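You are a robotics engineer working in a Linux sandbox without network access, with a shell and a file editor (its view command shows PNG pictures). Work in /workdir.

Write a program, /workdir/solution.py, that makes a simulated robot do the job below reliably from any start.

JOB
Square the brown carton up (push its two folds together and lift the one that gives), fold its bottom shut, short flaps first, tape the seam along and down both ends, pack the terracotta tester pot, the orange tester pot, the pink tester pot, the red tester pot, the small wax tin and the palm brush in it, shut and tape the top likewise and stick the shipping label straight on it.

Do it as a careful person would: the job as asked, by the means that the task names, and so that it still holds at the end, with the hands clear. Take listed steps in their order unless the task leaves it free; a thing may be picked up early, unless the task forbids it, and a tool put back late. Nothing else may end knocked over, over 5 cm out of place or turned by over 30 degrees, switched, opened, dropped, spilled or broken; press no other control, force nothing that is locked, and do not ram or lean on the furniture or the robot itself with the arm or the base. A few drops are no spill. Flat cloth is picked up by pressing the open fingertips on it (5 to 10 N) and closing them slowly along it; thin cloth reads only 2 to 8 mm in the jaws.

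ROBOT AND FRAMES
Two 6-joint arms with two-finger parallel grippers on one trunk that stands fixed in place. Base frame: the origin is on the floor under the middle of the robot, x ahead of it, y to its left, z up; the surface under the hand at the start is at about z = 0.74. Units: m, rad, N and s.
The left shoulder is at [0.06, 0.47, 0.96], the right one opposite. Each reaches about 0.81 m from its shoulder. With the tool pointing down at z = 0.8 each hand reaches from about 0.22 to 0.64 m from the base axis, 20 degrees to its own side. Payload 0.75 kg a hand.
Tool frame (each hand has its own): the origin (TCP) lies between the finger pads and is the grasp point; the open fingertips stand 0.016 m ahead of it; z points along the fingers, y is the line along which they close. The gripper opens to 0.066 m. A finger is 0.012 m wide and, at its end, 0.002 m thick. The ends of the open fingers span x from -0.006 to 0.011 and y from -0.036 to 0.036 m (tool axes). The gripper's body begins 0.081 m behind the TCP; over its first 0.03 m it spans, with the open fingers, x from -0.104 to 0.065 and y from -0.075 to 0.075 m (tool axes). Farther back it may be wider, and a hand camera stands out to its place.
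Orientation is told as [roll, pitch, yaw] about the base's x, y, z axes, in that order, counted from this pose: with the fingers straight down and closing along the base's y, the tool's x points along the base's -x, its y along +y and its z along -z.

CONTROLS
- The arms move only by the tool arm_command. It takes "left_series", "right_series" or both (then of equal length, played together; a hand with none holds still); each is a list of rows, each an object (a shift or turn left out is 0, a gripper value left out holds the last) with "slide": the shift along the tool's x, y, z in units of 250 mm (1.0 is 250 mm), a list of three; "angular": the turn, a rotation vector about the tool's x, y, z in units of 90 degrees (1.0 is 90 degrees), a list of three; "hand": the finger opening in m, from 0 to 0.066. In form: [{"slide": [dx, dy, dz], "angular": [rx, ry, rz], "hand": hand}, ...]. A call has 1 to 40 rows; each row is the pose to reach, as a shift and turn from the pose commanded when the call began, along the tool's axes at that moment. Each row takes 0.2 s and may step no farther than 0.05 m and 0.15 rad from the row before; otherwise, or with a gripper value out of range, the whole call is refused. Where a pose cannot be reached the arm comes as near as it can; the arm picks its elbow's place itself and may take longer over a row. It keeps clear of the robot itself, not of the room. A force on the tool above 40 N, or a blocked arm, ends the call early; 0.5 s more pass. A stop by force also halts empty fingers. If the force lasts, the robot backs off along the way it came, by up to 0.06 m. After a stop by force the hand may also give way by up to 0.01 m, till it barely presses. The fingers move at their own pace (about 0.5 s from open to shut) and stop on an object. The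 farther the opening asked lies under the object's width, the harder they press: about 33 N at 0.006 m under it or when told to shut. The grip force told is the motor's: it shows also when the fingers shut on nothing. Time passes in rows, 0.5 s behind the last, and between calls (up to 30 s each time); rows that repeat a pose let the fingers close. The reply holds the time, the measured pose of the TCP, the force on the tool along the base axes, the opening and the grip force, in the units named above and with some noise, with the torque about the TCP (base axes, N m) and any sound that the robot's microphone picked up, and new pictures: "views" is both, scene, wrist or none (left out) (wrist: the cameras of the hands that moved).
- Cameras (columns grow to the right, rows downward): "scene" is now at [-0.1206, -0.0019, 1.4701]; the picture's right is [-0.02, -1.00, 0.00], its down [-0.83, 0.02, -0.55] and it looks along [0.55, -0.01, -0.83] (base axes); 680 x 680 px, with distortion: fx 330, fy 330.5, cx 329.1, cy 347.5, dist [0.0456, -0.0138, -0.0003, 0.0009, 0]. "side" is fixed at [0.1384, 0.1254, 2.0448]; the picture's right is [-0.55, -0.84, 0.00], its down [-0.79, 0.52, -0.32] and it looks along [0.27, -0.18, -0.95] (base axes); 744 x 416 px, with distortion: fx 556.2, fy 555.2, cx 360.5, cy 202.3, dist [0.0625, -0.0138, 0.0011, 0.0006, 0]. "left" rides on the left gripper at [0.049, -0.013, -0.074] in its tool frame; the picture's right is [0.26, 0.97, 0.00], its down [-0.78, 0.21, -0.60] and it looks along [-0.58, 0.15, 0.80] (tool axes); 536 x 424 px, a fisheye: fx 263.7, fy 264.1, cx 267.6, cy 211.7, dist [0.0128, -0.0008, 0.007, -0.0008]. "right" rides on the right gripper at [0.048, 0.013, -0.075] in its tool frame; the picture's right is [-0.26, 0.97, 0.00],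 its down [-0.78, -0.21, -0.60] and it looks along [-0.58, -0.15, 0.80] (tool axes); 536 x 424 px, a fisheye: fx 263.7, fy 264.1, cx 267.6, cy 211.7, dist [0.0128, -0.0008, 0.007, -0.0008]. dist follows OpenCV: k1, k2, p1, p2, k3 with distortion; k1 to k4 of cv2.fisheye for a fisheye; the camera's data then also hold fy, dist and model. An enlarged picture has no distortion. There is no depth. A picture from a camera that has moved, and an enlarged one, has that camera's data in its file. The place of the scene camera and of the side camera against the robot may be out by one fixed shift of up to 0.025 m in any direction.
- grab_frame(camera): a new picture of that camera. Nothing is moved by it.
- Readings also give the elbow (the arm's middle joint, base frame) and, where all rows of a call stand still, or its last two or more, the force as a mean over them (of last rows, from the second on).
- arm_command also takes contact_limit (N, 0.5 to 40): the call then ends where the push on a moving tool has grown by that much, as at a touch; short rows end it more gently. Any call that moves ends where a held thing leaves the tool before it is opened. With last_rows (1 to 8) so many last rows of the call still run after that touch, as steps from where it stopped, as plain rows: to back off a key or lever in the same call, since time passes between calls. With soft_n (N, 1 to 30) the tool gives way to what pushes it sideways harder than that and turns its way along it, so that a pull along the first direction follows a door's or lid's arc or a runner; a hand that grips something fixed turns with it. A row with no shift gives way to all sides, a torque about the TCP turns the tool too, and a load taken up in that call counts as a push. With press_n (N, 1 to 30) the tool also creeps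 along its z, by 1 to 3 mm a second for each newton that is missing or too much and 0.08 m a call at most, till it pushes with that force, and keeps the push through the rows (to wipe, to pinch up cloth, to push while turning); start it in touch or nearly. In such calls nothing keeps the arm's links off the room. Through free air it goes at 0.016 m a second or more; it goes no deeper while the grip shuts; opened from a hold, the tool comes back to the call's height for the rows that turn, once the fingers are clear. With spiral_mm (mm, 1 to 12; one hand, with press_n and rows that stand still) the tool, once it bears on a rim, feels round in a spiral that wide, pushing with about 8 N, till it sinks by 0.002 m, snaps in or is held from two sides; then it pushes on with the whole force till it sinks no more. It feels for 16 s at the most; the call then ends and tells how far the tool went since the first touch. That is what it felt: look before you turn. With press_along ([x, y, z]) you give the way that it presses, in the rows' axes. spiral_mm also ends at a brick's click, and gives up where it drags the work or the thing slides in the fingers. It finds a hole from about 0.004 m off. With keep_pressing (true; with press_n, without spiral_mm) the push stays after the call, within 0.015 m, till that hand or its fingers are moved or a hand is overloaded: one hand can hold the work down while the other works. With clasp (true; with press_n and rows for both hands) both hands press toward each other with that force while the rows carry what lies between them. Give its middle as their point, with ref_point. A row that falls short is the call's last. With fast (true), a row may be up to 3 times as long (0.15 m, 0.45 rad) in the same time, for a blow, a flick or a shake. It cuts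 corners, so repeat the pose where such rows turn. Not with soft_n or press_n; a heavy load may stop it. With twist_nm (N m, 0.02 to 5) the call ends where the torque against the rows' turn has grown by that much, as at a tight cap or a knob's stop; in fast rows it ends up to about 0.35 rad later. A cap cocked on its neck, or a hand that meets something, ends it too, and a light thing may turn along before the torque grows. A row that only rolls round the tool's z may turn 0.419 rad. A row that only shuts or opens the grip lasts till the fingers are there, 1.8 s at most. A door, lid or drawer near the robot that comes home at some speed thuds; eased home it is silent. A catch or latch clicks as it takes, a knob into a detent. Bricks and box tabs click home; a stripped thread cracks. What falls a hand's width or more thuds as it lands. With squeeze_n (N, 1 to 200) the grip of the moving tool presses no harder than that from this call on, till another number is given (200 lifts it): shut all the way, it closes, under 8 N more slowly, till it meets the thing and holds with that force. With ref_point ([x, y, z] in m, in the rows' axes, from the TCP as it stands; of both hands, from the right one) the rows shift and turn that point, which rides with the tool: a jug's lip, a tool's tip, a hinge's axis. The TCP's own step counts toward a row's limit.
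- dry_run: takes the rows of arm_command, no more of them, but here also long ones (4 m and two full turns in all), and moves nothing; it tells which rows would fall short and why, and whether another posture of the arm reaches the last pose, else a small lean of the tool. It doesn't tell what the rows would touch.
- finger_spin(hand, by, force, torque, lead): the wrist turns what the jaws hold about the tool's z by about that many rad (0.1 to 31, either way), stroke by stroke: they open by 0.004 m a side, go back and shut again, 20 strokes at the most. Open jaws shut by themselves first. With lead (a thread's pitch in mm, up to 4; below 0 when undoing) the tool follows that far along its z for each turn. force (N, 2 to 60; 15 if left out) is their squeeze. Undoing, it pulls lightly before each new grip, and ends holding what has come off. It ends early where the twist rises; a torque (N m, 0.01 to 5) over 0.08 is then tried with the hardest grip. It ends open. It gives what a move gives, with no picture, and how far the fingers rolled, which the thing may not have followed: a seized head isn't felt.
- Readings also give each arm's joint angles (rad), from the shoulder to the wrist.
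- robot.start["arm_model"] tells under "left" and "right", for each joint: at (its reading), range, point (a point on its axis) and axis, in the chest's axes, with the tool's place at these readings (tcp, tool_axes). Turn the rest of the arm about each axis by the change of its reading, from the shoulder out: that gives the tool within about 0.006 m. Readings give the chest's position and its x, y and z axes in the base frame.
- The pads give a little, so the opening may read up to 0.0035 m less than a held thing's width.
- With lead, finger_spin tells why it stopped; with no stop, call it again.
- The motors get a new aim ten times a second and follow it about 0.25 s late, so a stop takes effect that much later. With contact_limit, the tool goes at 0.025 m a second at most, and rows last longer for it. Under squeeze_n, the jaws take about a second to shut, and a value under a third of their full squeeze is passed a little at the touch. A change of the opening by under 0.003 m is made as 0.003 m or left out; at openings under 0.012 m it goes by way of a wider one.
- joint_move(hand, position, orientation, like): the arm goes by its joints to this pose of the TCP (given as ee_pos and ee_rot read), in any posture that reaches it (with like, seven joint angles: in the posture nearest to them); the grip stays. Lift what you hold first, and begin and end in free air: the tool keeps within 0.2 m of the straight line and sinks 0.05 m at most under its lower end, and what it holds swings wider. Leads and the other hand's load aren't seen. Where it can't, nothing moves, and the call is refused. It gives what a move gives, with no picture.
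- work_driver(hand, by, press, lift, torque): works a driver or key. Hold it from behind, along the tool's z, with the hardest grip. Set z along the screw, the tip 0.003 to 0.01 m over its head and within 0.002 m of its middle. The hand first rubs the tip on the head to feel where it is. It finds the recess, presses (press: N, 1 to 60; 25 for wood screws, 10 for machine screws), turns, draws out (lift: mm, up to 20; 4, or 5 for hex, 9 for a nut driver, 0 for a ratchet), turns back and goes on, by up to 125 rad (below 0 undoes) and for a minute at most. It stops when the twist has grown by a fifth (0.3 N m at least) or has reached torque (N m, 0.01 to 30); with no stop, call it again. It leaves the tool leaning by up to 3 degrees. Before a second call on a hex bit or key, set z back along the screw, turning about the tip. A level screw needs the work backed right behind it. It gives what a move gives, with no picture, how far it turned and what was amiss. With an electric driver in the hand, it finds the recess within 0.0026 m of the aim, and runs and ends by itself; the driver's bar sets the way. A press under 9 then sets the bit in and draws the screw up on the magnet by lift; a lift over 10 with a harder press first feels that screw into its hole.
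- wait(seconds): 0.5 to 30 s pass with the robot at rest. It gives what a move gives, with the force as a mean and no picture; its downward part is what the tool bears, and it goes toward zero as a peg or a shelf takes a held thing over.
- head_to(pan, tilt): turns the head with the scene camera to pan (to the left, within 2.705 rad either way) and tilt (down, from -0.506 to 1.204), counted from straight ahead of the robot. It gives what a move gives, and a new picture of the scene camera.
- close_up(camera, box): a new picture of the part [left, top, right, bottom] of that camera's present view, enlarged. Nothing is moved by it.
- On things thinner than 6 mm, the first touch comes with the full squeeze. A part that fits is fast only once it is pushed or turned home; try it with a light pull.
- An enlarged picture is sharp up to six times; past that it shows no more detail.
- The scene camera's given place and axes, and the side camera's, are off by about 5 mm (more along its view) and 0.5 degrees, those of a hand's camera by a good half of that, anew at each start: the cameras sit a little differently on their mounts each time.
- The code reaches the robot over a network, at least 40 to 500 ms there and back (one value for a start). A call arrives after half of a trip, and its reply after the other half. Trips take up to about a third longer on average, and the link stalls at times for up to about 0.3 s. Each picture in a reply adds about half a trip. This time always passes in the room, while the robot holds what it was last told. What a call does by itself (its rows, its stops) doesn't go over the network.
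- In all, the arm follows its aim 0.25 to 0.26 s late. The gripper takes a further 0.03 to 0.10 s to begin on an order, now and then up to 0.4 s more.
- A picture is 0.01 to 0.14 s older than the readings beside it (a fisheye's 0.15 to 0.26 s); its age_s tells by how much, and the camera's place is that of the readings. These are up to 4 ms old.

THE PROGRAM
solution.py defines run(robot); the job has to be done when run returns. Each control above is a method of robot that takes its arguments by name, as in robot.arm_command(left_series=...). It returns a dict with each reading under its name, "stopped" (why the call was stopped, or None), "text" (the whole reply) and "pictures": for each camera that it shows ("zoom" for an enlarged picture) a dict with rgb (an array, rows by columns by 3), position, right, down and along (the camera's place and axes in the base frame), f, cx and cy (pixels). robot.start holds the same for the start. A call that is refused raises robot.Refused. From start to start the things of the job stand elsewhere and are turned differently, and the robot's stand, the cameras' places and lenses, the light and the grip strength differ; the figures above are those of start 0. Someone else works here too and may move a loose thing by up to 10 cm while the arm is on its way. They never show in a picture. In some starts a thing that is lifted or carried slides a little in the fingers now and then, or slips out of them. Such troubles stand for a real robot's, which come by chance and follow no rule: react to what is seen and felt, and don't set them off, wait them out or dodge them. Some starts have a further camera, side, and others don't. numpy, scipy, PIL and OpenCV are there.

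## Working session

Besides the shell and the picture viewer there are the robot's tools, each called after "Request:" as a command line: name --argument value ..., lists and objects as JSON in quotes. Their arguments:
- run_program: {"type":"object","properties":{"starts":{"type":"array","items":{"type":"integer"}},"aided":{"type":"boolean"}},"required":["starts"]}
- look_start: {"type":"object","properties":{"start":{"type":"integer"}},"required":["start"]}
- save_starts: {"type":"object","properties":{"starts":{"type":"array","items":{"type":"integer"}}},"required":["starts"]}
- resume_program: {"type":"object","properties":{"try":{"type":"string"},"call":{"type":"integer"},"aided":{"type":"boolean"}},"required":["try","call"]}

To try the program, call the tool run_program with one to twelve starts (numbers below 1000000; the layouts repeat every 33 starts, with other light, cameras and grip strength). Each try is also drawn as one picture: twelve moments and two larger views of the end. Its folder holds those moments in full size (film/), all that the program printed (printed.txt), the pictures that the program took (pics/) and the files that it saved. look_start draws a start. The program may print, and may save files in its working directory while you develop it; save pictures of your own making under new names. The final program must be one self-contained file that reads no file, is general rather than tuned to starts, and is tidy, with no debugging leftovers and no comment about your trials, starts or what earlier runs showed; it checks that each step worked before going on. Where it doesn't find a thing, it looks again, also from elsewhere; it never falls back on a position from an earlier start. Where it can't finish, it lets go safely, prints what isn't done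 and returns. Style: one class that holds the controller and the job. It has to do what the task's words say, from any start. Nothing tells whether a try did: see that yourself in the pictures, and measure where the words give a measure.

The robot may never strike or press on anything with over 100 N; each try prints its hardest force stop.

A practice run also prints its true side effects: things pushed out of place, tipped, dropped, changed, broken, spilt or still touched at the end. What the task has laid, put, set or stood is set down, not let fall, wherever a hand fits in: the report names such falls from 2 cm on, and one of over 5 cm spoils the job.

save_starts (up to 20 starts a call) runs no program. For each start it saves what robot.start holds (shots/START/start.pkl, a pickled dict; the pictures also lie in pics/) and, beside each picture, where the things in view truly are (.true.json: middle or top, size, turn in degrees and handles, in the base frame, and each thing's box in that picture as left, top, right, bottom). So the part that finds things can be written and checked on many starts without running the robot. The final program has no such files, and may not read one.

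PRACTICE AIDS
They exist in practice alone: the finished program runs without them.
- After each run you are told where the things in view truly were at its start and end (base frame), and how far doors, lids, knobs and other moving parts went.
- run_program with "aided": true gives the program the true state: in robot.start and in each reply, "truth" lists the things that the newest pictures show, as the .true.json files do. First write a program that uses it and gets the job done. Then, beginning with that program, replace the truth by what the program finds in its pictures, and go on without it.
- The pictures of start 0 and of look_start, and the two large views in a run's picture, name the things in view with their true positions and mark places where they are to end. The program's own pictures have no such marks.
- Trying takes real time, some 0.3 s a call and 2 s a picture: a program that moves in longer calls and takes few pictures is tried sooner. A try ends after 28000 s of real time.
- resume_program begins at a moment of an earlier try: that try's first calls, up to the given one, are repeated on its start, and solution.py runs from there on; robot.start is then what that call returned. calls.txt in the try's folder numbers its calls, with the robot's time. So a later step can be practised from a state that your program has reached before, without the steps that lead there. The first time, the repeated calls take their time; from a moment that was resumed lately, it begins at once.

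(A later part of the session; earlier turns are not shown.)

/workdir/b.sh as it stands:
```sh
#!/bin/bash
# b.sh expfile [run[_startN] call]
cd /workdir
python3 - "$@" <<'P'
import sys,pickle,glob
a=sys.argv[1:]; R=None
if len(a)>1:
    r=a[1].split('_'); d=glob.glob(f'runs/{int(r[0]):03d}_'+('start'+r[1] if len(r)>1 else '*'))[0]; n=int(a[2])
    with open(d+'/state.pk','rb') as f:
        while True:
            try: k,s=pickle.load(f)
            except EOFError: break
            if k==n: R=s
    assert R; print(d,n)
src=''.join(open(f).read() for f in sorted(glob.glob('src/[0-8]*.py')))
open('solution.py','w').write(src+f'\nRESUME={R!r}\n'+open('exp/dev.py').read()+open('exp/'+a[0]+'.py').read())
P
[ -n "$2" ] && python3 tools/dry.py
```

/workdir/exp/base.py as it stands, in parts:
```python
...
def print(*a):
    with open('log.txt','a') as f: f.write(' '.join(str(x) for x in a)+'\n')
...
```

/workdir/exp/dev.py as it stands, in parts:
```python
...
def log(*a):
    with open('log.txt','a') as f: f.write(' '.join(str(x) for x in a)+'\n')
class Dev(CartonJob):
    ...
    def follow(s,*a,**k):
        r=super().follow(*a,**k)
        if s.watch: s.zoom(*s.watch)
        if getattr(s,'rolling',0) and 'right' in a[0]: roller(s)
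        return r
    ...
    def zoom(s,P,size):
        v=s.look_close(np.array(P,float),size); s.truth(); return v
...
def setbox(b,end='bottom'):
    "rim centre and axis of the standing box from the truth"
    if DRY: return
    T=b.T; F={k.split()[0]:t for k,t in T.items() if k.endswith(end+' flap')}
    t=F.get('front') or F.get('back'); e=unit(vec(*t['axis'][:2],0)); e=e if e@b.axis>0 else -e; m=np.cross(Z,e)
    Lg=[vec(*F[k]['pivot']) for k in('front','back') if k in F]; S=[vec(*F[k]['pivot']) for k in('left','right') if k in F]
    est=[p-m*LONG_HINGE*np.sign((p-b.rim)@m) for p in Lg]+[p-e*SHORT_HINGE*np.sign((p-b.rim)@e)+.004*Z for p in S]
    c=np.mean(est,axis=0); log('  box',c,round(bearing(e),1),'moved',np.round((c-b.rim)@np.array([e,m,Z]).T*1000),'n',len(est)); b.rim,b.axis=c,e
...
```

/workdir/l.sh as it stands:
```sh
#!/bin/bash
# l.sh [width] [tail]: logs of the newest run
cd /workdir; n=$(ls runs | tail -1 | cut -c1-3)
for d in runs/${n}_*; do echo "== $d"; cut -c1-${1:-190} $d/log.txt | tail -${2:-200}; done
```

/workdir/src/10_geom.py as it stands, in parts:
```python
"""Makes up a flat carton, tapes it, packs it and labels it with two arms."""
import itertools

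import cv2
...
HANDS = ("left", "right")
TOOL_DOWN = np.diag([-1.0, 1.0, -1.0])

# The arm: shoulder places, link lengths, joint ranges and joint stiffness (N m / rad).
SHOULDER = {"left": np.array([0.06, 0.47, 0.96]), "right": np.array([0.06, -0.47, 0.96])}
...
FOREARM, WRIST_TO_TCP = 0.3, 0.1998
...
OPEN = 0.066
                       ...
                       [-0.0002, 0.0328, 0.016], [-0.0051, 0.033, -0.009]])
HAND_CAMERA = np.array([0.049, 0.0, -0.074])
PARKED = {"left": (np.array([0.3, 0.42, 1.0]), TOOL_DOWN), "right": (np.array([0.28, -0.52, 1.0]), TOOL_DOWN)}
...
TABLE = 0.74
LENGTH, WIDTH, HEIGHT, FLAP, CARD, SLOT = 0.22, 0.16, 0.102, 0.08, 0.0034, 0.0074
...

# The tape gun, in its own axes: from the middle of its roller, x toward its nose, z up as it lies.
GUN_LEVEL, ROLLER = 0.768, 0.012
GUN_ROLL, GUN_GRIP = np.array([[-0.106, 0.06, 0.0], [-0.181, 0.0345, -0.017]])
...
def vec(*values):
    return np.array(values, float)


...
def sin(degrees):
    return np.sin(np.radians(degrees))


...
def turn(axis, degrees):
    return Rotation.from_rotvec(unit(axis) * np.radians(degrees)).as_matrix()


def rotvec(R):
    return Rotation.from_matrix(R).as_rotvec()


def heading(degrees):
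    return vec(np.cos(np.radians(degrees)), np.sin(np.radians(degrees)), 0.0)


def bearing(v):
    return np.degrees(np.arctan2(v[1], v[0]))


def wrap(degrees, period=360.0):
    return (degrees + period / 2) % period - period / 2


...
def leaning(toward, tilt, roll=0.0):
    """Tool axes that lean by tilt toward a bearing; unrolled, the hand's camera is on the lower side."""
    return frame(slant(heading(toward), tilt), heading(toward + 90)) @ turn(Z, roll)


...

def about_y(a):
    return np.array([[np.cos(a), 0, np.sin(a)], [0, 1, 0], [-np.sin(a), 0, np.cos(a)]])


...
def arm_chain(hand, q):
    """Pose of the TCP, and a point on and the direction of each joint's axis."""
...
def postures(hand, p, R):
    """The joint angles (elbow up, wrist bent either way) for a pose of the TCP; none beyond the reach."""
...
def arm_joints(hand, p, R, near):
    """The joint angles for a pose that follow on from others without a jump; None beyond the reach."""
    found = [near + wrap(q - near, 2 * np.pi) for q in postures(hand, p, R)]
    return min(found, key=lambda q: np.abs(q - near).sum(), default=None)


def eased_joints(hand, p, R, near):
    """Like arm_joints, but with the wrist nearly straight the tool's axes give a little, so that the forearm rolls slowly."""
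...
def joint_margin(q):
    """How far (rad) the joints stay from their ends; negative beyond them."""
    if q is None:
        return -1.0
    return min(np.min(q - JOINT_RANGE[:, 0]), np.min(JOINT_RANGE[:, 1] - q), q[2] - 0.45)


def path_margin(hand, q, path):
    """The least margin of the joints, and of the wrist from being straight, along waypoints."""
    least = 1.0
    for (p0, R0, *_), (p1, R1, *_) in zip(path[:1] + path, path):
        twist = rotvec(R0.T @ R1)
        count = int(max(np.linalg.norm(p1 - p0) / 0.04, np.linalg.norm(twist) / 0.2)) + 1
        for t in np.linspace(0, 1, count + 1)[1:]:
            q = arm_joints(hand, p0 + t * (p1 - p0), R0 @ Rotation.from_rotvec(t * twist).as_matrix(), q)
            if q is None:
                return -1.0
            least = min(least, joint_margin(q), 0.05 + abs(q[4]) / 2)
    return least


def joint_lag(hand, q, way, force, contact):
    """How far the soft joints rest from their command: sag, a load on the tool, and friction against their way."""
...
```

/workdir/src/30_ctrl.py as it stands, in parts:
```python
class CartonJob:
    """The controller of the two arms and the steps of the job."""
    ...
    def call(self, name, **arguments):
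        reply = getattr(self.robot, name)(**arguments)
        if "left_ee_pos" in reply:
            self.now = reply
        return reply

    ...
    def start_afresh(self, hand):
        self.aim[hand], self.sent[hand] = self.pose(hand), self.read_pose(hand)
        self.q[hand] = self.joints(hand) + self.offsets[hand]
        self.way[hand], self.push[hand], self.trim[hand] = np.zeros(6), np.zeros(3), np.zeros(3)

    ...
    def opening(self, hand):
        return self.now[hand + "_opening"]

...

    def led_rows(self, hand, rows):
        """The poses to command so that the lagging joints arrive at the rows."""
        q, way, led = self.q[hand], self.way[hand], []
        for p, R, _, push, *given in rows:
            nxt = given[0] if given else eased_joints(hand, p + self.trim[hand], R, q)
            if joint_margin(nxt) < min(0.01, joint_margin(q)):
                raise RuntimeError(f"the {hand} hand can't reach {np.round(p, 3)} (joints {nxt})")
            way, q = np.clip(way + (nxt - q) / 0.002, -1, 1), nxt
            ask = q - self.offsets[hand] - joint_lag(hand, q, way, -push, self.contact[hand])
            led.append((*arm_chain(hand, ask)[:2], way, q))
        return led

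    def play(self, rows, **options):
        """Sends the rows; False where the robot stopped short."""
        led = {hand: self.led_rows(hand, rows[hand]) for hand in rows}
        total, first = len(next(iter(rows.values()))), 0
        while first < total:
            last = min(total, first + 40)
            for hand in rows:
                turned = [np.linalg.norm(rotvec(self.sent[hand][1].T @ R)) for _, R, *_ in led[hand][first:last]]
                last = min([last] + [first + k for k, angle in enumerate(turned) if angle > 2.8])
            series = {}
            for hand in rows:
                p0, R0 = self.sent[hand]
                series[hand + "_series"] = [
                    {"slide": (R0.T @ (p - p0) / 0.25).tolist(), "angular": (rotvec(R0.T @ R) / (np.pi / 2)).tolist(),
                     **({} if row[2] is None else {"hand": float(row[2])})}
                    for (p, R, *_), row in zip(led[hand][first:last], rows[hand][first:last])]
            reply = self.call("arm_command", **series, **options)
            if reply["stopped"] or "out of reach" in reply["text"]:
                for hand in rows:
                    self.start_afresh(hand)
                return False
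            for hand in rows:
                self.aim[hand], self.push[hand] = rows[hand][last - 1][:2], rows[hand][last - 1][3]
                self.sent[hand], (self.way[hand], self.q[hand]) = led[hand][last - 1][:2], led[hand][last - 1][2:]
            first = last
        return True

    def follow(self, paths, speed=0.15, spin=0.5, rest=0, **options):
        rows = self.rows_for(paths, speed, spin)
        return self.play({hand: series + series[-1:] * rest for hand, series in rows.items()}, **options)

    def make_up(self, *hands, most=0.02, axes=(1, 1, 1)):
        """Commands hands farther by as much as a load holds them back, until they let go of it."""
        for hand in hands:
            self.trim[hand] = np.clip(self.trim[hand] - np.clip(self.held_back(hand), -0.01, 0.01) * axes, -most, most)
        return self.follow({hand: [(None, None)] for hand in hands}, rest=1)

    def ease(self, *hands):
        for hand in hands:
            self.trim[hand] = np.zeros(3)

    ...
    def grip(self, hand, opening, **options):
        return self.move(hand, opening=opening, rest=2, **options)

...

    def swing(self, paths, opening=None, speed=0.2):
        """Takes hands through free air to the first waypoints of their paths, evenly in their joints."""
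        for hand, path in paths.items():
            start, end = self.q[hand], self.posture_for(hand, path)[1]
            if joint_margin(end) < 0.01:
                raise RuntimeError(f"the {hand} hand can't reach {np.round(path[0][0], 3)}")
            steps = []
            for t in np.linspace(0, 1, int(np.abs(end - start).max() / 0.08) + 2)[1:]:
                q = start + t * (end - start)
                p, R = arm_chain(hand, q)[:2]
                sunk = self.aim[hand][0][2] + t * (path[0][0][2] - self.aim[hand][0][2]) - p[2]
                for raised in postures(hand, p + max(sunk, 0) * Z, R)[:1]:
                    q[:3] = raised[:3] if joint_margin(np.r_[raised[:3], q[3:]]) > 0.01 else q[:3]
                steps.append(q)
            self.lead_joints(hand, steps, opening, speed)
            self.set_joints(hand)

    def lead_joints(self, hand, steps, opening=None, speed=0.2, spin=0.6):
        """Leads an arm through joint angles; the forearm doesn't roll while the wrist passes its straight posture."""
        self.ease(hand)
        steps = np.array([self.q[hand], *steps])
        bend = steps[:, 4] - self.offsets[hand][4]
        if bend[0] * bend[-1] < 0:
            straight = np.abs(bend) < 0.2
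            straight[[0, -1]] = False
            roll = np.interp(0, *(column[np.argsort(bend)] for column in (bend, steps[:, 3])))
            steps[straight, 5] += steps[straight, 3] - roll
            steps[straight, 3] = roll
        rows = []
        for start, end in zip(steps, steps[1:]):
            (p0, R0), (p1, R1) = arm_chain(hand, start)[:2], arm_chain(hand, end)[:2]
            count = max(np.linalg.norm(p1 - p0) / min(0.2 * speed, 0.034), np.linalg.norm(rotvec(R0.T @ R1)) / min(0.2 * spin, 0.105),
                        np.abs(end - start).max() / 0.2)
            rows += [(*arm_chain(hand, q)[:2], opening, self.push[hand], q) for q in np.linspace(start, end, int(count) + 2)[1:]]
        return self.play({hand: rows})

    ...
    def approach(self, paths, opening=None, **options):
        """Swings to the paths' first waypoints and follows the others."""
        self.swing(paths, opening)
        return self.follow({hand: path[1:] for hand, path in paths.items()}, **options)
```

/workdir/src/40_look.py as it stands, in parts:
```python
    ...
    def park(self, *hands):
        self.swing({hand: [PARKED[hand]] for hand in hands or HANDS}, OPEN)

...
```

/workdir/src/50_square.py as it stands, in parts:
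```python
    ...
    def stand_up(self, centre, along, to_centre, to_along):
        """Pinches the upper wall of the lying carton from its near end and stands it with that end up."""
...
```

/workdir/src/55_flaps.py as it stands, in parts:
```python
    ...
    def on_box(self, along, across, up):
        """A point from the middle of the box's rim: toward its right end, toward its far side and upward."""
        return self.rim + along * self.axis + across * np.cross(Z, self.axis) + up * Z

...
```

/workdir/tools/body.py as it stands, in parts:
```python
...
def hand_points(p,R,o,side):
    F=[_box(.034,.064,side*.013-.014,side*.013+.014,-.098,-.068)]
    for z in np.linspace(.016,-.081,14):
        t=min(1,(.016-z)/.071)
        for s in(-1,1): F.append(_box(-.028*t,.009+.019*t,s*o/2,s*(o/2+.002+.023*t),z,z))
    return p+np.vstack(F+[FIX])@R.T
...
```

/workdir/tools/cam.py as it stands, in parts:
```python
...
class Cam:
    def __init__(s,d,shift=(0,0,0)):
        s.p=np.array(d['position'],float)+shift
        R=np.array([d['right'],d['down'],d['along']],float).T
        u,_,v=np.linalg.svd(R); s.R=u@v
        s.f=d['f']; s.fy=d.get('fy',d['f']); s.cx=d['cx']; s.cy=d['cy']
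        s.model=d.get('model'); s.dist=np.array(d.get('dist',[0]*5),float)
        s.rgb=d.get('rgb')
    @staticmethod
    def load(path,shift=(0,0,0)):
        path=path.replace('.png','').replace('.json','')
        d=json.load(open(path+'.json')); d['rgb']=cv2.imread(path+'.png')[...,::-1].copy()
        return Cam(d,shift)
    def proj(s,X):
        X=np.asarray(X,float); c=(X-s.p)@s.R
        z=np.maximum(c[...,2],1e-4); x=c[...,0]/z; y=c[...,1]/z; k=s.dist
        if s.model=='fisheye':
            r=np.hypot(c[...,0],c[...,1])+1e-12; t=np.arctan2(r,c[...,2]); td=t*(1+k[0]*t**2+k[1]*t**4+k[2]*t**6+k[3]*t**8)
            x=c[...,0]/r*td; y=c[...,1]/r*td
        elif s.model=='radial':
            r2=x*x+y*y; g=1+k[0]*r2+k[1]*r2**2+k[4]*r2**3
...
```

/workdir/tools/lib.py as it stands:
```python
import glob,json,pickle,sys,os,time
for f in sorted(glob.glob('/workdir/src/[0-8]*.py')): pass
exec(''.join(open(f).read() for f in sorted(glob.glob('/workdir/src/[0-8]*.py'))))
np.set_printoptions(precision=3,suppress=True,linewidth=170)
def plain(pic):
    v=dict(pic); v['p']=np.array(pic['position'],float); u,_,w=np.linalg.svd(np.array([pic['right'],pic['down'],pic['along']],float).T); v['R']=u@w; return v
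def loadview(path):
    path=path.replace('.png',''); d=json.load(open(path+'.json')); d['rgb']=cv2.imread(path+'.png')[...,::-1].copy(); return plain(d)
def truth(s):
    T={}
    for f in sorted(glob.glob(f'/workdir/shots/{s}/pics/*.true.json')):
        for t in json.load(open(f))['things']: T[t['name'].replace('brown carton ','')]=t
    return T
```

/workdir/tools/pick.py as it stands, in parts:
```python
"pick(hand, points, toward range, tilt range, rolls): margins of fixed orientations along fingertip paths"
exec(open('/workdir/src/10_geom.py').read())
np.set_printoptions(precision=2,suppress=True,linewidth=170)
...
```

```bash
cd /workdir && python3 - <<'E'
f='src/10_geom.py'; s=open(f).read()
s=s.replace('''
# The tape gun,''','''
# The things to pack (width, height), and their places in the box (along, across, the way that the hand leans).
POT = (0.045, 0.052)
THINGS = {"terracotta pot": POT, "orange pot": POT, "pink pot": POT, "red pot": POT,
          "wax tin": (0.054, 0.028), "palm brush": (0.04, 0.062)}
PLACES = [(0, 0.04, 90), (0, -0.04, -72), (0.06, 0.037, 48), (0.06, -0.037, -48), (-0.06, 0.037, 132), (-0.06, -0.037, -132)]
PACKING_TILT, PAD, FLOOR = 30, np.array([0.0045, 0.0, 0.008]), 0.0075

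# The tape gun,''')
s=s.replace('''HAND_CAMERA =''','''HAND_PARTS = [((-0.022, 0.022), (-0.075, 0.075), (-0.106, -0.081)), ((-0.113, -0.06), (-0.021, 0.021), (-0.145, -0.1)),
              ((0.034, 0.065), (-0.027, 0.027), (-0.098, -0.068)), ((-0.03, 0.03), (-0.03, 0.03), (-0.23, -0.106))]
HAND_CAMERA =''')
s=s.replace('''def about_y(a):''','''def hand_points(p, R, opening):
    """Points on the outside of a hand."""
    points = [point for part in HAND_PARTS for point in itertools.product(*(np.linspace(*span, 4) for span in part))]
    points += [(x, side * (opening / 2 + 0.003 + 0.022 * t), 0.016 - 0.071 * t)
               for t in np.linspace(0, 1, 8) for x in (-0.028 * t, 0.0045, 0.009 + 0.019 * t) for side in (-1, 1)]
    return p + np.array(points) @ R.T


def block(middle, top, radius=0.0, half=(0.0, 0.0), axis=X):
    """Something that stands on the table: a rectangle that is widened by a radius."""
    return np.asarray(middle[:2], float), np.array([axis[:2], np.cross(Z, axis)[:2]]), np.array(half), radius, top


def clearance(points, blocks):
    """The least distance of points from blocks."""
    least = 1.0
    for middle, axes, half, radius, top in blocks:
        beyond = np.abs((points[:, :2] - middle) @ axes.T) - half
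        aside = np.linalg.norm(np.maximum(beyond, 0), axis=1) + np.minimum(beyond.max(axis=1), 0) - radius
        above = points[:, 2] - top
        least = min(least, np.where((aside > 0) & (above > 0), np.hypot(aside, above), np.maximum(aside, above)).min())
    return least


def about_y(a):''')
open(f,'w').write(s)
open('src/65_pack.py','w').write('''
    # ------------------------------------------------------------------ packing

    def obstacles(self, but=None):
        found = [block(place, TABLE + THINGS[name][1], THINGS[name][0] / 2) for name, place in self.things.items() if name != but]
        return found + list(self.fixtures.values())

    def holding(self, name, foot, R, up=0.0, opening=None):
        """A waypoint that has the pads near the top of a thing which stands on a point."""
        return foot + (THINGS[name][1] - 0.007 + up) * Z - R @ PAD, R, opening

    def grasps(self, hand, name, foot, tilts, rise):
        """The tool's axes with which a hand can come down on a thing and lift it, the best first."""
        rated, others = [], self.obstacles(name)
        for toward, tilt in itertools.product(range(-180, 180, 12), tilts):
            R = leaning(toward, tilt)
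            path = [self.holding(name, foot, R, up) for up in (rise, 0)]
            reach = min((path_margin(hand, q, path) for q in postures(hand, *path[0][:2])[:1]), default=-1.0)
            room = clearance(hand_points(*path[1][:2], OPEN), others) if reach > 0.05 else 0.0
            if room > 0.003:
                aside = abs(wrap(toward - bearing(foot - SHOULDER[hand])))
                rated.append((min(room, 0.02) / 0.02 + min(reach, 0.2) / 0.4 - aside / 400 - tilt / 200, R))
        return [R for _, R in sorted(rated, key=lambda entry: -entry[0])]

    def pick(self, hand, name, R, rise):
        foot = self.things[name]
        self.approach({hand: [self.holding(name, foot, R, rise), self.holding(name, foot, R, 0.035)]}, OPEN)
        self.make_up(hand)
        self.follow({hand: [self.holding(name, foot, R)]}, speed=0.06)
        self.grip(hand, 0.0, squeeze_n=15)
        self.ease(hand)
        self.follow({hand: [self.holding(name, foot, R, rise)]})
        return abs(self.opening(hand) - THINGS[name][0]) < 0.008

    def carry(self, hand, goal):
        """Takes a thing to a waypoint and keeps it upright, turning it the way that the wrist allows."""
        (p, R), ways = self.aim[hand], []
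        turned = wrap(bearing(goal[1][:, 1]) - bearing(R[:, 1]))
        for degrees in (turned, turned - 360 * np.sign(turned)):
            wrists = [place - WRIST_TO_TCP * axes[:, 2] for place, axes in ((p, R), goal[:2])]
            way = []
            for t in np.linspace(0, 1, 7):
                axes = turn(Z, t * degrees) @ R
                way.append((wrists[0] + t * (wrists[1] - wrists[0]) + WRIST_TO_TCP * axes[:, 2], axes))
            ways.append(way)
        return self.follow({hand: max(ways, key=lambda way: min(path_margin(hand, self.q[hand], way), 0.05))}, speed=0.12)

    def put(self, hand, name, foot, R, rise):
        self.carry(hand, self.holding(name, foot, R, rise))
        self.make_up(hand)
        self.follow({hand: [self.holding(name, foot, R, 0.03)]}, speed=0.08)
        self.make_up(hand)
        self.follow({hand: [self.holding(name, foot, R, 0.003)]}, speed=0.04)
        self.grip(hand, THINGS[name][0] + 0.009, squeeze_n=200)
        self.follow({hand: [self.holding(name, foot, R, rise)]}, speed=0.1)
        self.ease(hand)

    def shift_thing(self, name, spots):
        """Sets a thing on the first of the spots that a hand can take it to."""
        for spot, hand, tilt in itertools.product(spots, HANDS, (15, 30, 45)):
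            taking = self.grasps(hand, name, self.things[name], [tilt], 0.1)
            putting = taking and self.grasps(hand, name, spot, [tilt], 0.1)
            if putting:
                self.pick(hand, name, taking[0], 0.1)
                self.put(hand, name, spot, putting[0], 0.1)
                self.things[name] = spot
                return self.park(hand)
        raise RuntimeError(f"no hand can move the {name} aside")

    def pack(self):
        self.fixtures["box"] = block(self.rim, self.rim[2] + FLAP, CARD, (LENGTH / 2, WIDTH / 2), self.axis)
        rise, places = HEIGHT + FLAP + 0.02, list(PLACES)
        while self.things:
            name = min(self.things, key=lambda name: np.linalg.norm(self.things[name] - SHOULDER["right"]) + (name == "wax tin" and len(places) > 4))
            if not self.grasps("right", name, self.things[name], [PACKING_TILT], rise):
                self.park("right")
                self.shift_thing(name, [vec(0.34, 0.06, TABLE)])
            self.pick("right", name, self.grasps("right", name, self.things[name], [PACKING_TILT], rise)[0], rise)
            along, across, toward = places.pop(0)
            foot = self.on_box(along, across, TABLE - self.rim[2] + (0.018 if name == "wax tin" else FLOOR))
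            self.put("right", name, foot, leaning(bearing(self.axis) + toward, PACKING_TILT), rise)
            del self.things[name]
''')
E
cat >> exp/dev.py <<'E'
NAMES={'terracotta tester pot':'terracotta pot','orange tester pot':'orange pot','pink tester pot':'pink pot','red tester pot':'red pot','small wax tin':'wax tin','palm brush':'palm brush'}
def truethings(b):
    for k,n in NAMES.items():
        if k in b.T: log('    ',n,b.T[k]['centre'],b.T[k].get('tilt'))
E
cat > exp/e49.py <<'E'
def script(b):
    b.quiet=True; W=(vec(.40,-.12,.9),.55)
    b.stand_up(vec(.453,-.132,.8234),heading(-73),vec(.395,-.19,.74+.053),heading(-59))
    b.park(); b.rim,b.axis=vec(.398,-.186,.844),heading(-59); b.zoom(*W); setbox(b,'top')
    b.things={n:vec(*p,TABLE) for n,p in {'terracotta pot':(.656,.117),'orange pot':(.316,.181),'pink pot':(.449,.139),'red pot':(.467,.268),'wax tin':(.548,.328),'palm brush':(.35,.31)}.items()}
    b.fixtures={'feeder':block((.66,.225),.815,0,(.06,.06))}
    put=b.put; b.SKIP+=('put','SKIP')
    def myput(hand,name,foot,R,rise):
        log('put',hand,name,foot,round(b.opening(hand),4)); b.quiet=hand=='left'
        put(hand,name,foot,R,rise); b.quiet=True
        if hand=='right': b.zoom(vec(.4,-.18,.85),.4); truethings(b); setbox(b,'top')
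    b.put=myput
    b.pack(); b.park(); b.zoom(vec(.4,-.18,.85),.4); truethings(b); setbox(b,'top')
E
time ./b.sh e49 69 201; grep ^put tmp/dry/log.txt
```

```text
runs/069_start22 201
DRY t=141 in run
  File "solution.py", line 1175, in script
  File "solution.py", line 1038, in pack
  File "solution.py", line 1172, in myput
  File "solution.py", line 1008, in put
  File "solution.py", line 1052, in follow
  File "solution.py", line 551, in follow
  File "solution.py", line 1075, in play
  File "solution.py", line 524, in play
  File "solution.py", line 516, in led_rows
RuntimeError: the right hand can't reach [ 0.364 -0.207  0.832] (joints [ 0.745  0.715  1.364 -0.055  1.583  3.045])

put left orange pot [0.34 0.06 0.74] 0.0
put right orange pot [ 0.432 -0.165  0.748] 0.0
put left pink pot [0.34 0.06 0.74] 0.0
put right pink pot [ 0.364 -0.207  0.748] 0.0
real	0m1.419s
user	0m1.206s
sys	0m0.149s
```

```bash
cd /workdir && sed -i 's/(0, -0.04, -72)/(-0.003, -0.04, -103)/' src/10_geom.py && ./b.sh e49 69 201; grep ^put tmp/dry/log.txt
```

```text
runs/069_start22 201
DRY t=222 Traceback (most recent call last):
  File "solution.py", line 1098, in run
  File "solution.py", line 1175, in script
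  File "solution.py", line 1034, in pack
  File "solution.py", line 1025, in shift_thing
RuntimeError: no hand can move the terracotta pot aside

put left orange pot [0.34 0.06 0.74] 0.0
put right orange pot [ 0.432 -0.165  0.748] 0.0
put left pink pot [0.34 0.06 0.74] 0.0
put right pink pot [ 0.362 -0.204  0.748] 0.0
put left palm brush [0.34 0.06 0.74] 0.0
put right palm brush [ 0.461 -0.218  0.748] 0.0
```

```bash
cd /workdir && cat > tmp/q.py <<'E'
import sys; sys.path.insert(0,'tools')
from lib import *
b=CartonJob.__new__(CartonJob)
b.things={n:vec(*p,TABLE) for n,p in {'terracotta pot':(.656,.117),'red pot':(.467,.268),'wax tin':(.548,.328)}.items()}
b.fixtures={'feeder':block((.66,.225),.815,0,(.06,.06))}
name='terracotta pot'; foot=b.things[name]
for tilt in (30,45):
  for toward in range(-60,40,12):
    R=leaning(toward,tilt); path=[b.holding(name,foot,R,up) for up in (.1,0)]
    print(tilt,toward,[ (round(path_margin('left',q,path),2),np.round(q,1)) for q in postures('left',*path[0][:2])[:1]],round(clearance(hand_points(*path[1][:2],OPEN),b.obstacles(name)),3))
E
python3 tmp/q.py; python3 - <<'E'
import sys; sys.path.insert(0,'/workdir/tools')
from lib import *
for s in range(23):
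    T=truth(s)
    if 'label feeder' in T: print(s,{k:v for k,v in T['label feeder'].items() if k not in('name','box')},{k:v for k,v in T['shipping label'].items() if k not in('name','box')}); 
    if s>7: break
E
```

```text
30 -60 [] -0.002
30 -48 [] -0.006
30 -36 [(np.float64(-0.05), array([-0.5,  1.1,  0.4, -0.1,  1.1,  0.1]))] -0.009
30 -24 [(np.float64(-0.06), array([-0.6,  1.1,  0.4,  0.1,  1.1, -0.1]))] -0.008
30 -12 [] -0.006
30 0 [] -0.002
30 12 [] 0.003
30 24 [] 0.005
30 36 [] 0.009
45 -60 [(np.float64(0.13), array([-0.4,  0.9,  0.8, -0.6,  0.8,  0.9]))] -0.019
45 -48 [(np.float64(0.2), array([-0.5,  0.9,  1. , -0.5,  0.6,  0.7]))] -0.013
45 -36 [(np.float64(0.21), array([-0.5,  0.8,  1. , -0.2,  0.5,  0.2]))] -0.013
45 -24 [(np.float64(0.21), array([-0.6,  0.8,  1. ,  0.2,  0.5, -0.3]))] -0.013
45 -12 [(np.float64(0.19), array([-0.6,  0.9,  0.9,  0.5,  0.6, -0.7]))] -0.012
45 0 [(np.float64(0.12), array([-0.7,  0.9,  0.8,  0.6,  0.8, -1. ]))] -0.004
45 12 [(np.float64(-0.01), array([-0.7,  1.1,  0.5,  0.7,  1.1, -1.1]))] 0.004
45 24 [] 0.008
45 36 [] 0.014
0 {'centre': [0.636, 0.038, 0.777], 'size': [0.12, 0.118, 0.075], 'yaw': -78.0, 'tilt': 0, 'foot_top_z': [0.74, 0.815]} {'centre': [0.61, 0.033, 0.815], 'size': [0.076, 0.114, 0.0], 'yaw': -78.0, 'tilt': 0, 'foot_top_z': [0.814, 0.816]}
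5 {'centre': [0.655, 0.102, 0.777], 'size': [0.12, 0.118, 0.075], 'yaw': -81.0, 'tilt': 0, 'foot_top_z': [0.74, 0.815]} {'centre': [0.63, 0.098, 0.815], 'size': [0.076, 0.114, 0.0], 'yaw': -81.0, 'tilt': 0, 'foot_top_z': [0.814, 0.816]}
7 {'centre': [0.627, 0.081, 0.777], 'size': [0.12, 0.118, 0.075], 'yaw': -93.0, 'tilt': 0, 'foot_top_z': [0.74, 0.815]} {'centre': [0.601, 0.082, 0.815], 'size': [0.076, 0.114, 0.0], 'yaw': -93.0, 'tilt': 0, 'foot_top_z': [0.814, 0.816]}
```

```bash
cd /workdir && python3 - <<'E'
f='src/65_pack.py'; s=open(f).read()
s=s.replace("hand_points(*path[1][:2], OPEN), others) if reach > 0.05 else 0.0\n            if room > 0.003:","hand_points(*path[1][:2], self.gape(name)), others) if reach > 0.03 else 0.0\n            if room > 0.002:")
s=s.replace('''    def grasps(self''','''    @staticmethod
    def gape(name):
        return min(OPEN, THINGS[name][0] + 0.015)

    def grasps(self''')
s=s.replace("self.holding(name, foot, R, 0.035)]}, OPEN)","self.holding(name, foot, R, 0.035)]}, self.gape(name))")
s=s.replace("range(-180, 180, 12), tilts","range(-180, 180, 6), tilts")
s=s.replace("HANDS, (15, 30, 45)):","HANDS, (15, 30, 36, 42, 48)):").replace("[tilt], 0.1)","[tilt], 0.07)").replace("taking[0], 0.1)","taking[0], 0.07)").replace("putting[0], 0.1)","putting[0], 0.07)")
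s=s.replace("+ WRIST_TO_TCP * axes[:, 2], axes))","+ WRIST_TO_TCP * axes[:, 2] + arch * sin(180 * t) * Z, axes))")
s=s.replace("        for degrees in (turned, turned","        arch = np.clip(TABLE + 0.19 - p[2], 0, 0.06)\n        for degrees in (turned, turned").replace("np.linspace(0, 1, 7):\n                axes","np.linspace(0, 1, 9):\n                axes")
open(f,'w').write(s)
E
./b.sh e49 69 201; grep ^put tmp/dry/log.txt
```

```text
runs/069_start22 201
DRY: step too long left [0.373 0.058 0.898]
DRY #325: joint step 1.12
DRY t=421 ok
put left orange pot [0.34 0.06 0.74] 0.0
put right orange pot [ 0.432 -0.165  0.748] 0.0
put left pink pot [0.34 0.06 0.74] 0.0
put right pink pot [ 0.362 -0.204  0.748] 0.0
put left palm brush [0.34 0.06 0.74] 0.0
put right palm brush [ 0.461 -0.218  0.748] 0.0
put left terracotta pot [0.34 0.06 0.74] 0.0
put right terracotta pot [ 0.397 -0.256  0.748] 0.0
put left red pot [0.34 0.06 0.74] 0.0
put right red pot [ 0.399 -0.116  0.748] 0.0
put left wax tin [0.34 0.06 0.74] 0.0
put right wax tin [ 0.335 -0.154  0.758] 0.0
```

```bash
cd /workdir && python3 - <<'E'
f='src/65_pack.py'; s=open(f).read()
i=s.index('    def carry'); j=s.index('    def put')
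s=s[:i]+s[j:]
s=s.replace("        self.carry(hand, self.holding(name, foot, R, rise))\n","        self.swing({hand: [self.holding(name, foot, R, up) for up in (rise, 0)]}, speed=0.15, arch=max(0.13 - rise, 0))\n")
open(f,'w').write(s)
f='src/30_ctrl.py'; s=open(f).read()
s=s.replace("def swing(self, paths, opening=None, speed=0.2):","def swing(self, paths, opening=None, speed=0.2, arch=0.0):")
s=s.replace("self.aim[hand][0][2]) - p[2]","self.aim[hand][0][2]) + arch * sin(180 * t) - p[2]")
open(f,'w').write(s)
E
./b.sh e49 69 201
```

```text
runs/069_start22 201
DRY t=419 ok
```

Request:
resume_program --try "069_start22" --call 201 --aided true

```text
start 22: the program ran to its end; ended at 537 s after 40 calls; force stops 0; side effects: kit orange is still touched; picture: runs/070_start22/film.png
truly, at the start (base frame, m): brown carton middle [0.48, -0.005, 0.742], turned -90.0 degrees; terracotta tester pot middle [0.656, 0.117, 0.766], turned 44.0 degrees; brown carton inside top [0.435, -0.005, 0.823], turned -90.0 degrees; orange tester pot middle [0.316, 0.181, 0.766], turned 121.0 degrees; pink tester pot middle [0.449, 0.139, 0.766], turned -119.0 degrees; red tester pot middle [0.467, 0.268, 0.766], turned -69.0 degrees; small wax tin middle [0.548, 0.328, 0.754], turned -126.0 degrees; palm brush middle [0.35, 0.31, 0.771], turned 65.0 degrees; shipping label middle [0.64, 0.225, 0.815], turned -90.0 degrees; brown carton left bottom flap middle [0.393, 0.025, 0.748], turned to 0.0 degrees (shut 90.0, open 0.0); brown carton front bottom flap middle [0.389, -0.005, 0.742], turned to 0.0 degrees (shut 90.0, open 0.0); brown carton left wall middle [0.48, 0.025, 0.748], turned to 2.0 degrees (shut 90.0, open 0.0); brown carton back bottom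 flap middle [0.389, -0.165, 0.751], turned to 0.0 degrees (shut 90.0, open 0.0); brown carton back wall middle [0.48, -0.165, 0.751], turned to 178.0 degrees (shut 90.0, open 0.0); brown carton left top flap middle [0.567, 0.025, 0.748], turned to 0.0 degrees (shut 90.0, open 0.0); brown carton front top flap middle [0.571, -0.005, 0.742], turned to 0.0 degrees (shut 90.0, open 0.0)
truly, at the end (base frame, m): brown carton middle [0.467, -0.149, 0.792], turned -59.0 degrees; terracotta tester pot middle [0.656, 0.117, 0.766], turned 44.0 degrees; orange tester pot middle [0.344, 0.059, 0.766], turned 117.0 degrees; pink tester pot middle [0.449, 0.139, 0.766], turned -119.0 degrees; red tester pot middle [0.467, 0.268, 0.766], turned -69.0 degrees; small wax tin middle [0.548, 0.328, 0.754], turned -126.0 degrees; palm brush middle [0.35, 0.31, 0.771], turned 65.0 degrees; shipping label middle [0.64, 0.225, 0.815], turned -90.0 degrees; brown carton left wall middle [0.34, -0.097, 0.792], turned to 88.8 degrees (shut 90.0, open 0.0); brown carton left top flap middle [0.34, -0.097, 0.88], turned to -0.0 degrees (shut 90.0, open 0.0); brown carton left bottom flap middle [0.362, -0.131, 0.746], turned to 89.9 degrees (shut 90.0, open 0.0); brown carton front bottom flap middle [0.433, -0.17, 0.742], turned to 90.1 degrees (shut 90.0, open 0.0); brown carton front top flap middle [0.467, -0.149, 0.884], turned to 0.4 degrees (shut 90.0, open 0.0); brown carton back bottom flap middle [0.364, -0.215, 0.742], turned to 90.2 degrees (shut 90.0, open 0.0); brown carton back wall middle [0.329, -0.236, 0.792], turned to 91.2 degrees (shut 90.0, open 0.0); brown carton back top flap middle [0.33, -0.236, 0.884], turned to 1.2 degrees (shut 90.0, open 0.0)
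truly, parts that move: brown carton left bottom flap turns from 90 (shut) to 0 (open) degrees: 0 at the start, 0 to 90 on the way, 89.9 at the end; brown carton front bottom flap turns from 90 (shut) to 0 (open) degrees: 0 at the start, 0 to 90.2 on the way, 90.1 at the end; brown carton left wall turns from 90 (shut) to 0 (open) degrees: 2 at the start, 2 to 88.8 on the way, 88.8 at the end; brown carton back bottom flap turns from 90 (shut) to 0 (open) degrees: 0 at the start, 0 to 90.3 on the way, 90.2 at the end; brown carton back wall turns from 90 (shut) to 0 (open) degrees: 178 at the start, 91.2 to 178 on the way, 91.2 at the end; brown carton left top flap turns from 90 (shut) to 0 (open) degrees: 0 at the start, 0 to 0 on the way, -0 at the end; brown carton front top flap turns from 90 (shut) to 0 (open) degrees: 0 at the start, 0 to 0.5 on the way, 0.4 at the end; brown carton right wall turns from 90 (shut) to 0 (open) degrees: 88.8 at the start, 88.8 to 88.8 on the way, 88.8 at the end
```

```bash
cd /workdir; ./l.sh 130 200 | grep -v 'joints r\|joints l' | tail -90; python3 tools/m.py last -k zoom -c 4 -s 400
```

```text
== runs/070_start22
  @215 brown carton [0.467, -0.149, 0.792] y-59.0 t90 | red tape gun [0.518, -0.418, 0.769] y10.0 t0 | Bt=1 Bw=91 Rb=90 Rt=0 Rw=89
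  box [ 0.398 -0.193  0.843] -58.5 moved [ 6. -4. -1.] n 2
put left orange pot [0.34 0.06 0.74] 0.0439
Traceback (most recent call last):
  File "solution.py", line 1089, in run
  File "solution.py", line 1166, in script
  File "solution.py", line 1026, in pack
  File "solution.py", line 993, in pick
  File "solution.py", line 1043, in follow
  File "solution.py", line 551, in follow
  File "solution.py", line 1066, in play
  File "solution.py", line 538, in play
  File "solution.py", line 1062, in call
  File "solution.py", line 451, in call
Refused: row 1 steps farther than a row can; nothing moved
runs/070_start22 2
```

View /workdir/tmp/m.png

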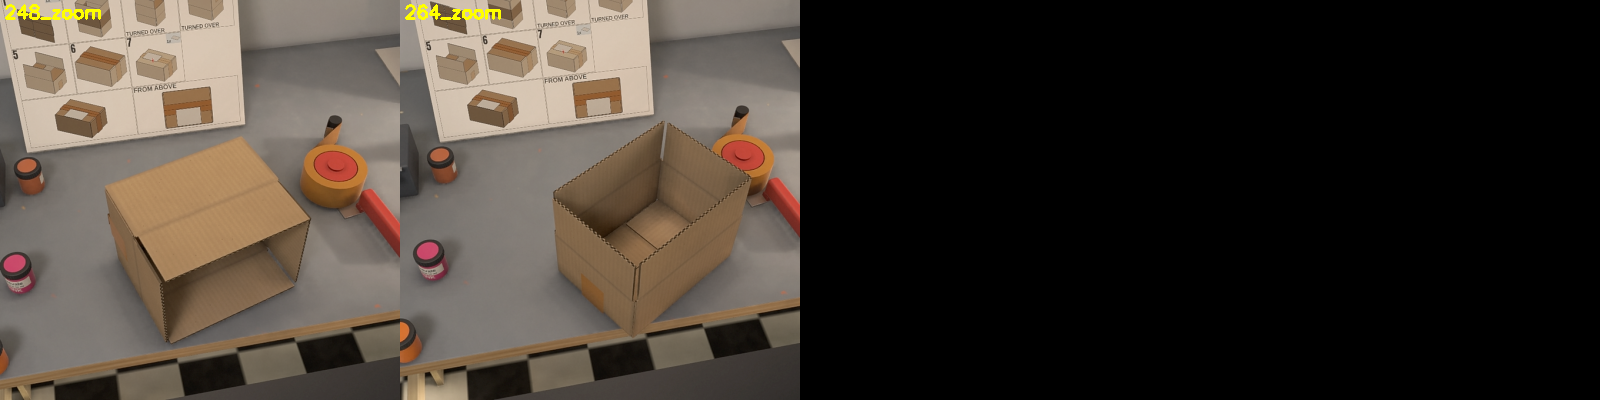

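```bash
cd /workdir && python3 - <<'E'
f='src/30_ctrl.py'; s=open(f).read()
i=s.index('    def led_rows'); j=s.index('    def follow')
s=s[:i]+'''    def led_rows(self, hand, rows):
        """The rows, each with the pose to command so that the lagging joints arrive there, the joints' way and their angles."""
        q, way, led = self.q[hand], self.way[hand], []
        for p, R, opening, push, *given in rows:
            nxt = given[0] if given else eased_joints(hand, p + self.trim[hand], R, q)
            if joint_margin(nxt) < min(0.01, joint_margin(q)):
                raise RuntimeError(f"the {hand} hand can't reach {np.round(p, 3)}")
            way, q = np.clip(way + (nxt - q) / 0.002, -1, 1), nxt
            ask = q - self.offsets[hand] - joint_lag(hand, q, way, -push, self.contact[hand])
            led.append(Row(arm_chain(hand, ask)[:2], (p, R), opening, push, way, q))
        return led

    def short_rows(self, led):
        """Splits the rows that step farther than the robot allows."""
        short = {hand: [] for hand in led}
        for rows in zip(*led.values()):
            froms = [short[hand][-1].sent if short[hand] else self.sent[hand] for hand in led]
            count = int(max(steps_between(start, row.sent, 0.048, 0.145) for start, row in zip(froms, rows))) + 1
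            for hand, start, row in zip(led, froms, rows):
                short[hand] += [row._replace(sent=between(start, row.sent, t)) for t in np.linspace(0, 1, count + 1)[1:]]
        return short

    def play(self, rows, **options):
        """Sends the rows; False where the robot stopped short."""
        led = self.short_rows({hand: self.led_rows(hand, rows[hand]) for hand in rows})
        while any(led.values()):
            count = min([40] + [k for hand in led for k, row in enumerate(led[hand][:40])
                                if np.linalg.norm(rotvec(self.sent[hand][1].T @ row.sent[1])) > 2.8])
            series = {}
            for hand in led:
                p, R = self.sent[hand]
                series[hand + "_series"] = [
                    {"slide": (R.T @ (row.sent[0] - p) / 0.25).tolist(), "angular": (rotvec(R.T @ row.sent[1]) / (np.pi / 2)).tolist(),
                     **({} if row.opening is None else {"hand": float(row.opening)})} for row in led[hand][:count]]
            reply = self.call("arm_command", **series, **options)
            if reply["stopped"] or "out of reach" in reply["text"]:
                for hand in led:
                    self.start_afresh(hand)
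                return False
            for hand in led:
                self.sent[hand], self.aim[hand], _, self.push[hand], self.way[hand], self.q[hand] = led[hand][:count][-1]
                del led[hand][:count]
        return True

'''+s[j:]
open(f,'w').write(s)
f='src/10_geom.py'; s=open(f).read()
s=s.replace("import itertools\n","import collections\nimport itertools\n")
s=s.replace('''TOOL_DOWN = np.diag([-1.0, 1.0, -1.0])
''','''TOOL_DOWN = np.diag([-1.0, 1.0, -1.0])
Row = collections.namedtuple("Row", "sent aim opening push way joints")
''')
s=s.replace('''def heading(degrees):''','''def between(start, end, t):
    """The pose that lies a share t of the way from one pose to another."""
    return start[0] + t * (end[0] - start[0]), start[1] @ Rotation.from_rotvec(t * rotvec(start[1].T @ end[1])).as_matrix()


def steps_between(start, end, length, angle):
    return max(np.linalg.norm(end[0] - start[0]) / length, np.linalg.norm(rotvec(start[1].T @ end[1])) / angle)


def heading(degrees):''')
i=s.index("    for (p0, R0, *_), (p1, R1, *_) in zip(path[:1]"); j=s.index("            if q is None:\n                return -1.0\n            least")
s=s[:i]+'''    for start, end in zip(path[:1] + path, path):
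        for t in np.linspace(0, 1, int(steps_between(start, end, 0.04, 0.2)) + 2)[1:]:
            q = arm_joints(hand, *between(start, end, t), q)
'''+s[j:]
open(f,'w').write(s)
f='src/30_ctrl.py'; s=open(f).read()
i=s.index("            (p0, R0), (p1, R1) = arm_chain(hand, start)"); j=s.index("            rows += [(*arm_chain(hand, q)[:2], opening")
s=s[:i]+'''            count = max(steps_between(arm_chain(hand, start), arm_chain(hand, end), min(0.2 * speed, 0.034), min(0.2 * spin, 0.105)),
                        np.abs(end - start).max() / 0.2)
'''+s[j:]
open(f,'w').write(s)
E
sed -i 's/^    b.stand_up.*$//; s/^    b.park(); b.rim.*$//' exp/e49.py; ./b.sh e49 70 215
```

```text
runs/070_start22 215
DRY t=383 ok
```

Request:
resume_program --try "070_start22" --call 215 --aided true

```text
start 22: the program ran to its end; ended at 925 s after 218 calls; force stops 1, the hardest at 40 N; side effects: kit brush on the floor; small wax tin was let fall 4 cm into its place; picture: runs/071_start22/film.png
truly, at the start (base frame, m): brown carton middle [0.48, -0.005, 0.742], turned -90.0 degrees; terracotta tester pot middle [0.656, 0.117, 0.766], turned 44.0 degrees; brown carton inside top [0.435, -0.005, 0.823], turned -90.0 degrees; orange tester pot middle [0.316, 0.181, 0.766], turned 121.0 degrees; pink tester pot middle [0.449, 0.139, 0.766], turned -119.0 degrees; red tester pot middle [0.467, 0.268, 0.766], turned -69.0 degrees; small wax tin middle [0.548, 0.328, 0.754], turned -126.0 degrees; palm brush middle [0.35, 0.31, 0.771], turned 65.0 degrees; shipping label middle [0.64, 0.225, 0.815], turned -90.0 degrees; brown carton left bottom flap middle [0.393, 0.025, 0.748], turned to 0.0 degrees (shut 90.0, open 0.0); brown carton front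 bottom flap middle [0.389, -0.005, 0.742], turned to 0.0 degrees (shut 90.0, open 0.0); brown carton left wall middle [0.48, 0.025, 0.748], turned to 2.0 degrees (shut 90.0, open 0.0); brown carton back bottom flap middle [0.389, -0.165, 0.751], turned to 0.0 degrees (shut 90.0, open 0.0); brown carton back wall middle [0.48, -0.165, 0.751], turned to 178.0 degrees (shut 90.0, open 0.0); brown carton left top flap middle [0.567, 0.025, 0.748], turned to 0.0 degrees (shut 90.0, open 0.0); brown carton front top flap middle [0.571, -0.005, 0.742], turned to 0.0 degrees (shut 90.0, open 0.0)
truly, at the end (base frame, m): brown carton middle [0.47, -0.15, 0.792], turned -59.0 degrees; terracotta tester pot middle [0.405, -0.115, 0.773], turned -28.0 degrees; orange tester pot middle [0.434, -0.164, 0.77], turned 91.0 degrees; pink tester pot middle [0.361, -0.218, 0.77], turned 7.0 degrees; red tester pot middle [0.382, -0.179, 0.772], turned -23.0 degrees; small wax tin middle [0.336, -0.158, 0.761], turned -66.0 degrees; palm brush middle [0.209, 0.202, 0.019], turned -107.0 degrees; shipping label middle [0.64, 0.225, 0.815], turned -90.0 degrees; spindle middle [0.415, -0.665, 0.808], turned -90.0 degrees; spindle middle [0.415, -0.725, 0.808], turned -90.0 degrees; brown carton right top flap middle [0.457, -0.289, 0.88], turned to -0.0 degrees (shut 90.0, open 0.0); brown carton back top flap middle [0.331, -0.235, 0.884], turned to 1.2 degrees (shut 90.0, open 0.0); brown carton right wall middle [0.457, -0.289, 0.792], turned to 88.8 degrees (shut 90.0, open 0.0); brown carton back wall middle [0.331, -0.236, 0.792], turned to 91.2 degrees (shut 90.0, open 0.0); red tape gun middle [0.518, -0.418, 0.769], turned 10.0 degrees; brown carton right bottom flap middle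 [0.436, -0.254, 0.746], turned to 89.8 degrees (shut 90.0, open 0.0)
truly, parts that move: brown carton left bottom flap turns from 90 (shut) to 0 (open) degrees: 0 at the start, 0 to 89.9 on the way, 89.8 at the end; brown carton front bottom flap turns from 90 (shut) to 0 (open) degrees: 0 at the start, 0 to 90.2 on the way, 90 at the end; brown carton left wall turns from 90 (shut) to 0 (open) degrees: 2 at the start, 2 to 88.8 on the way, 88.8 at the end; brown carton back bottom flap turns from 90 (shut) to 0 (open) degrees: 0 at the start, 0 to 90.2 on the way, 90.1 at the end; brown carton back wall turns from 90 (shut) to 0 (open) degrees: 178 at the start, 91.2 to 178 on the way, 91.2 at the end; brown carton left top flap turns from 90 (shut) to 0 (open) degrees: 0 at the start, 0 to 0 on the way, 0 at the end; brown carton front top flap turns from 90 (shut) to 0 (open) degrees: 0 at the start, 0 to 0.5 on the way, 0.5 at the end; brown carton right top flap turns from 90 (shut) to 0 (open) degrees: 0 at the start, 0 to 0 on the way, -0 at the end
```

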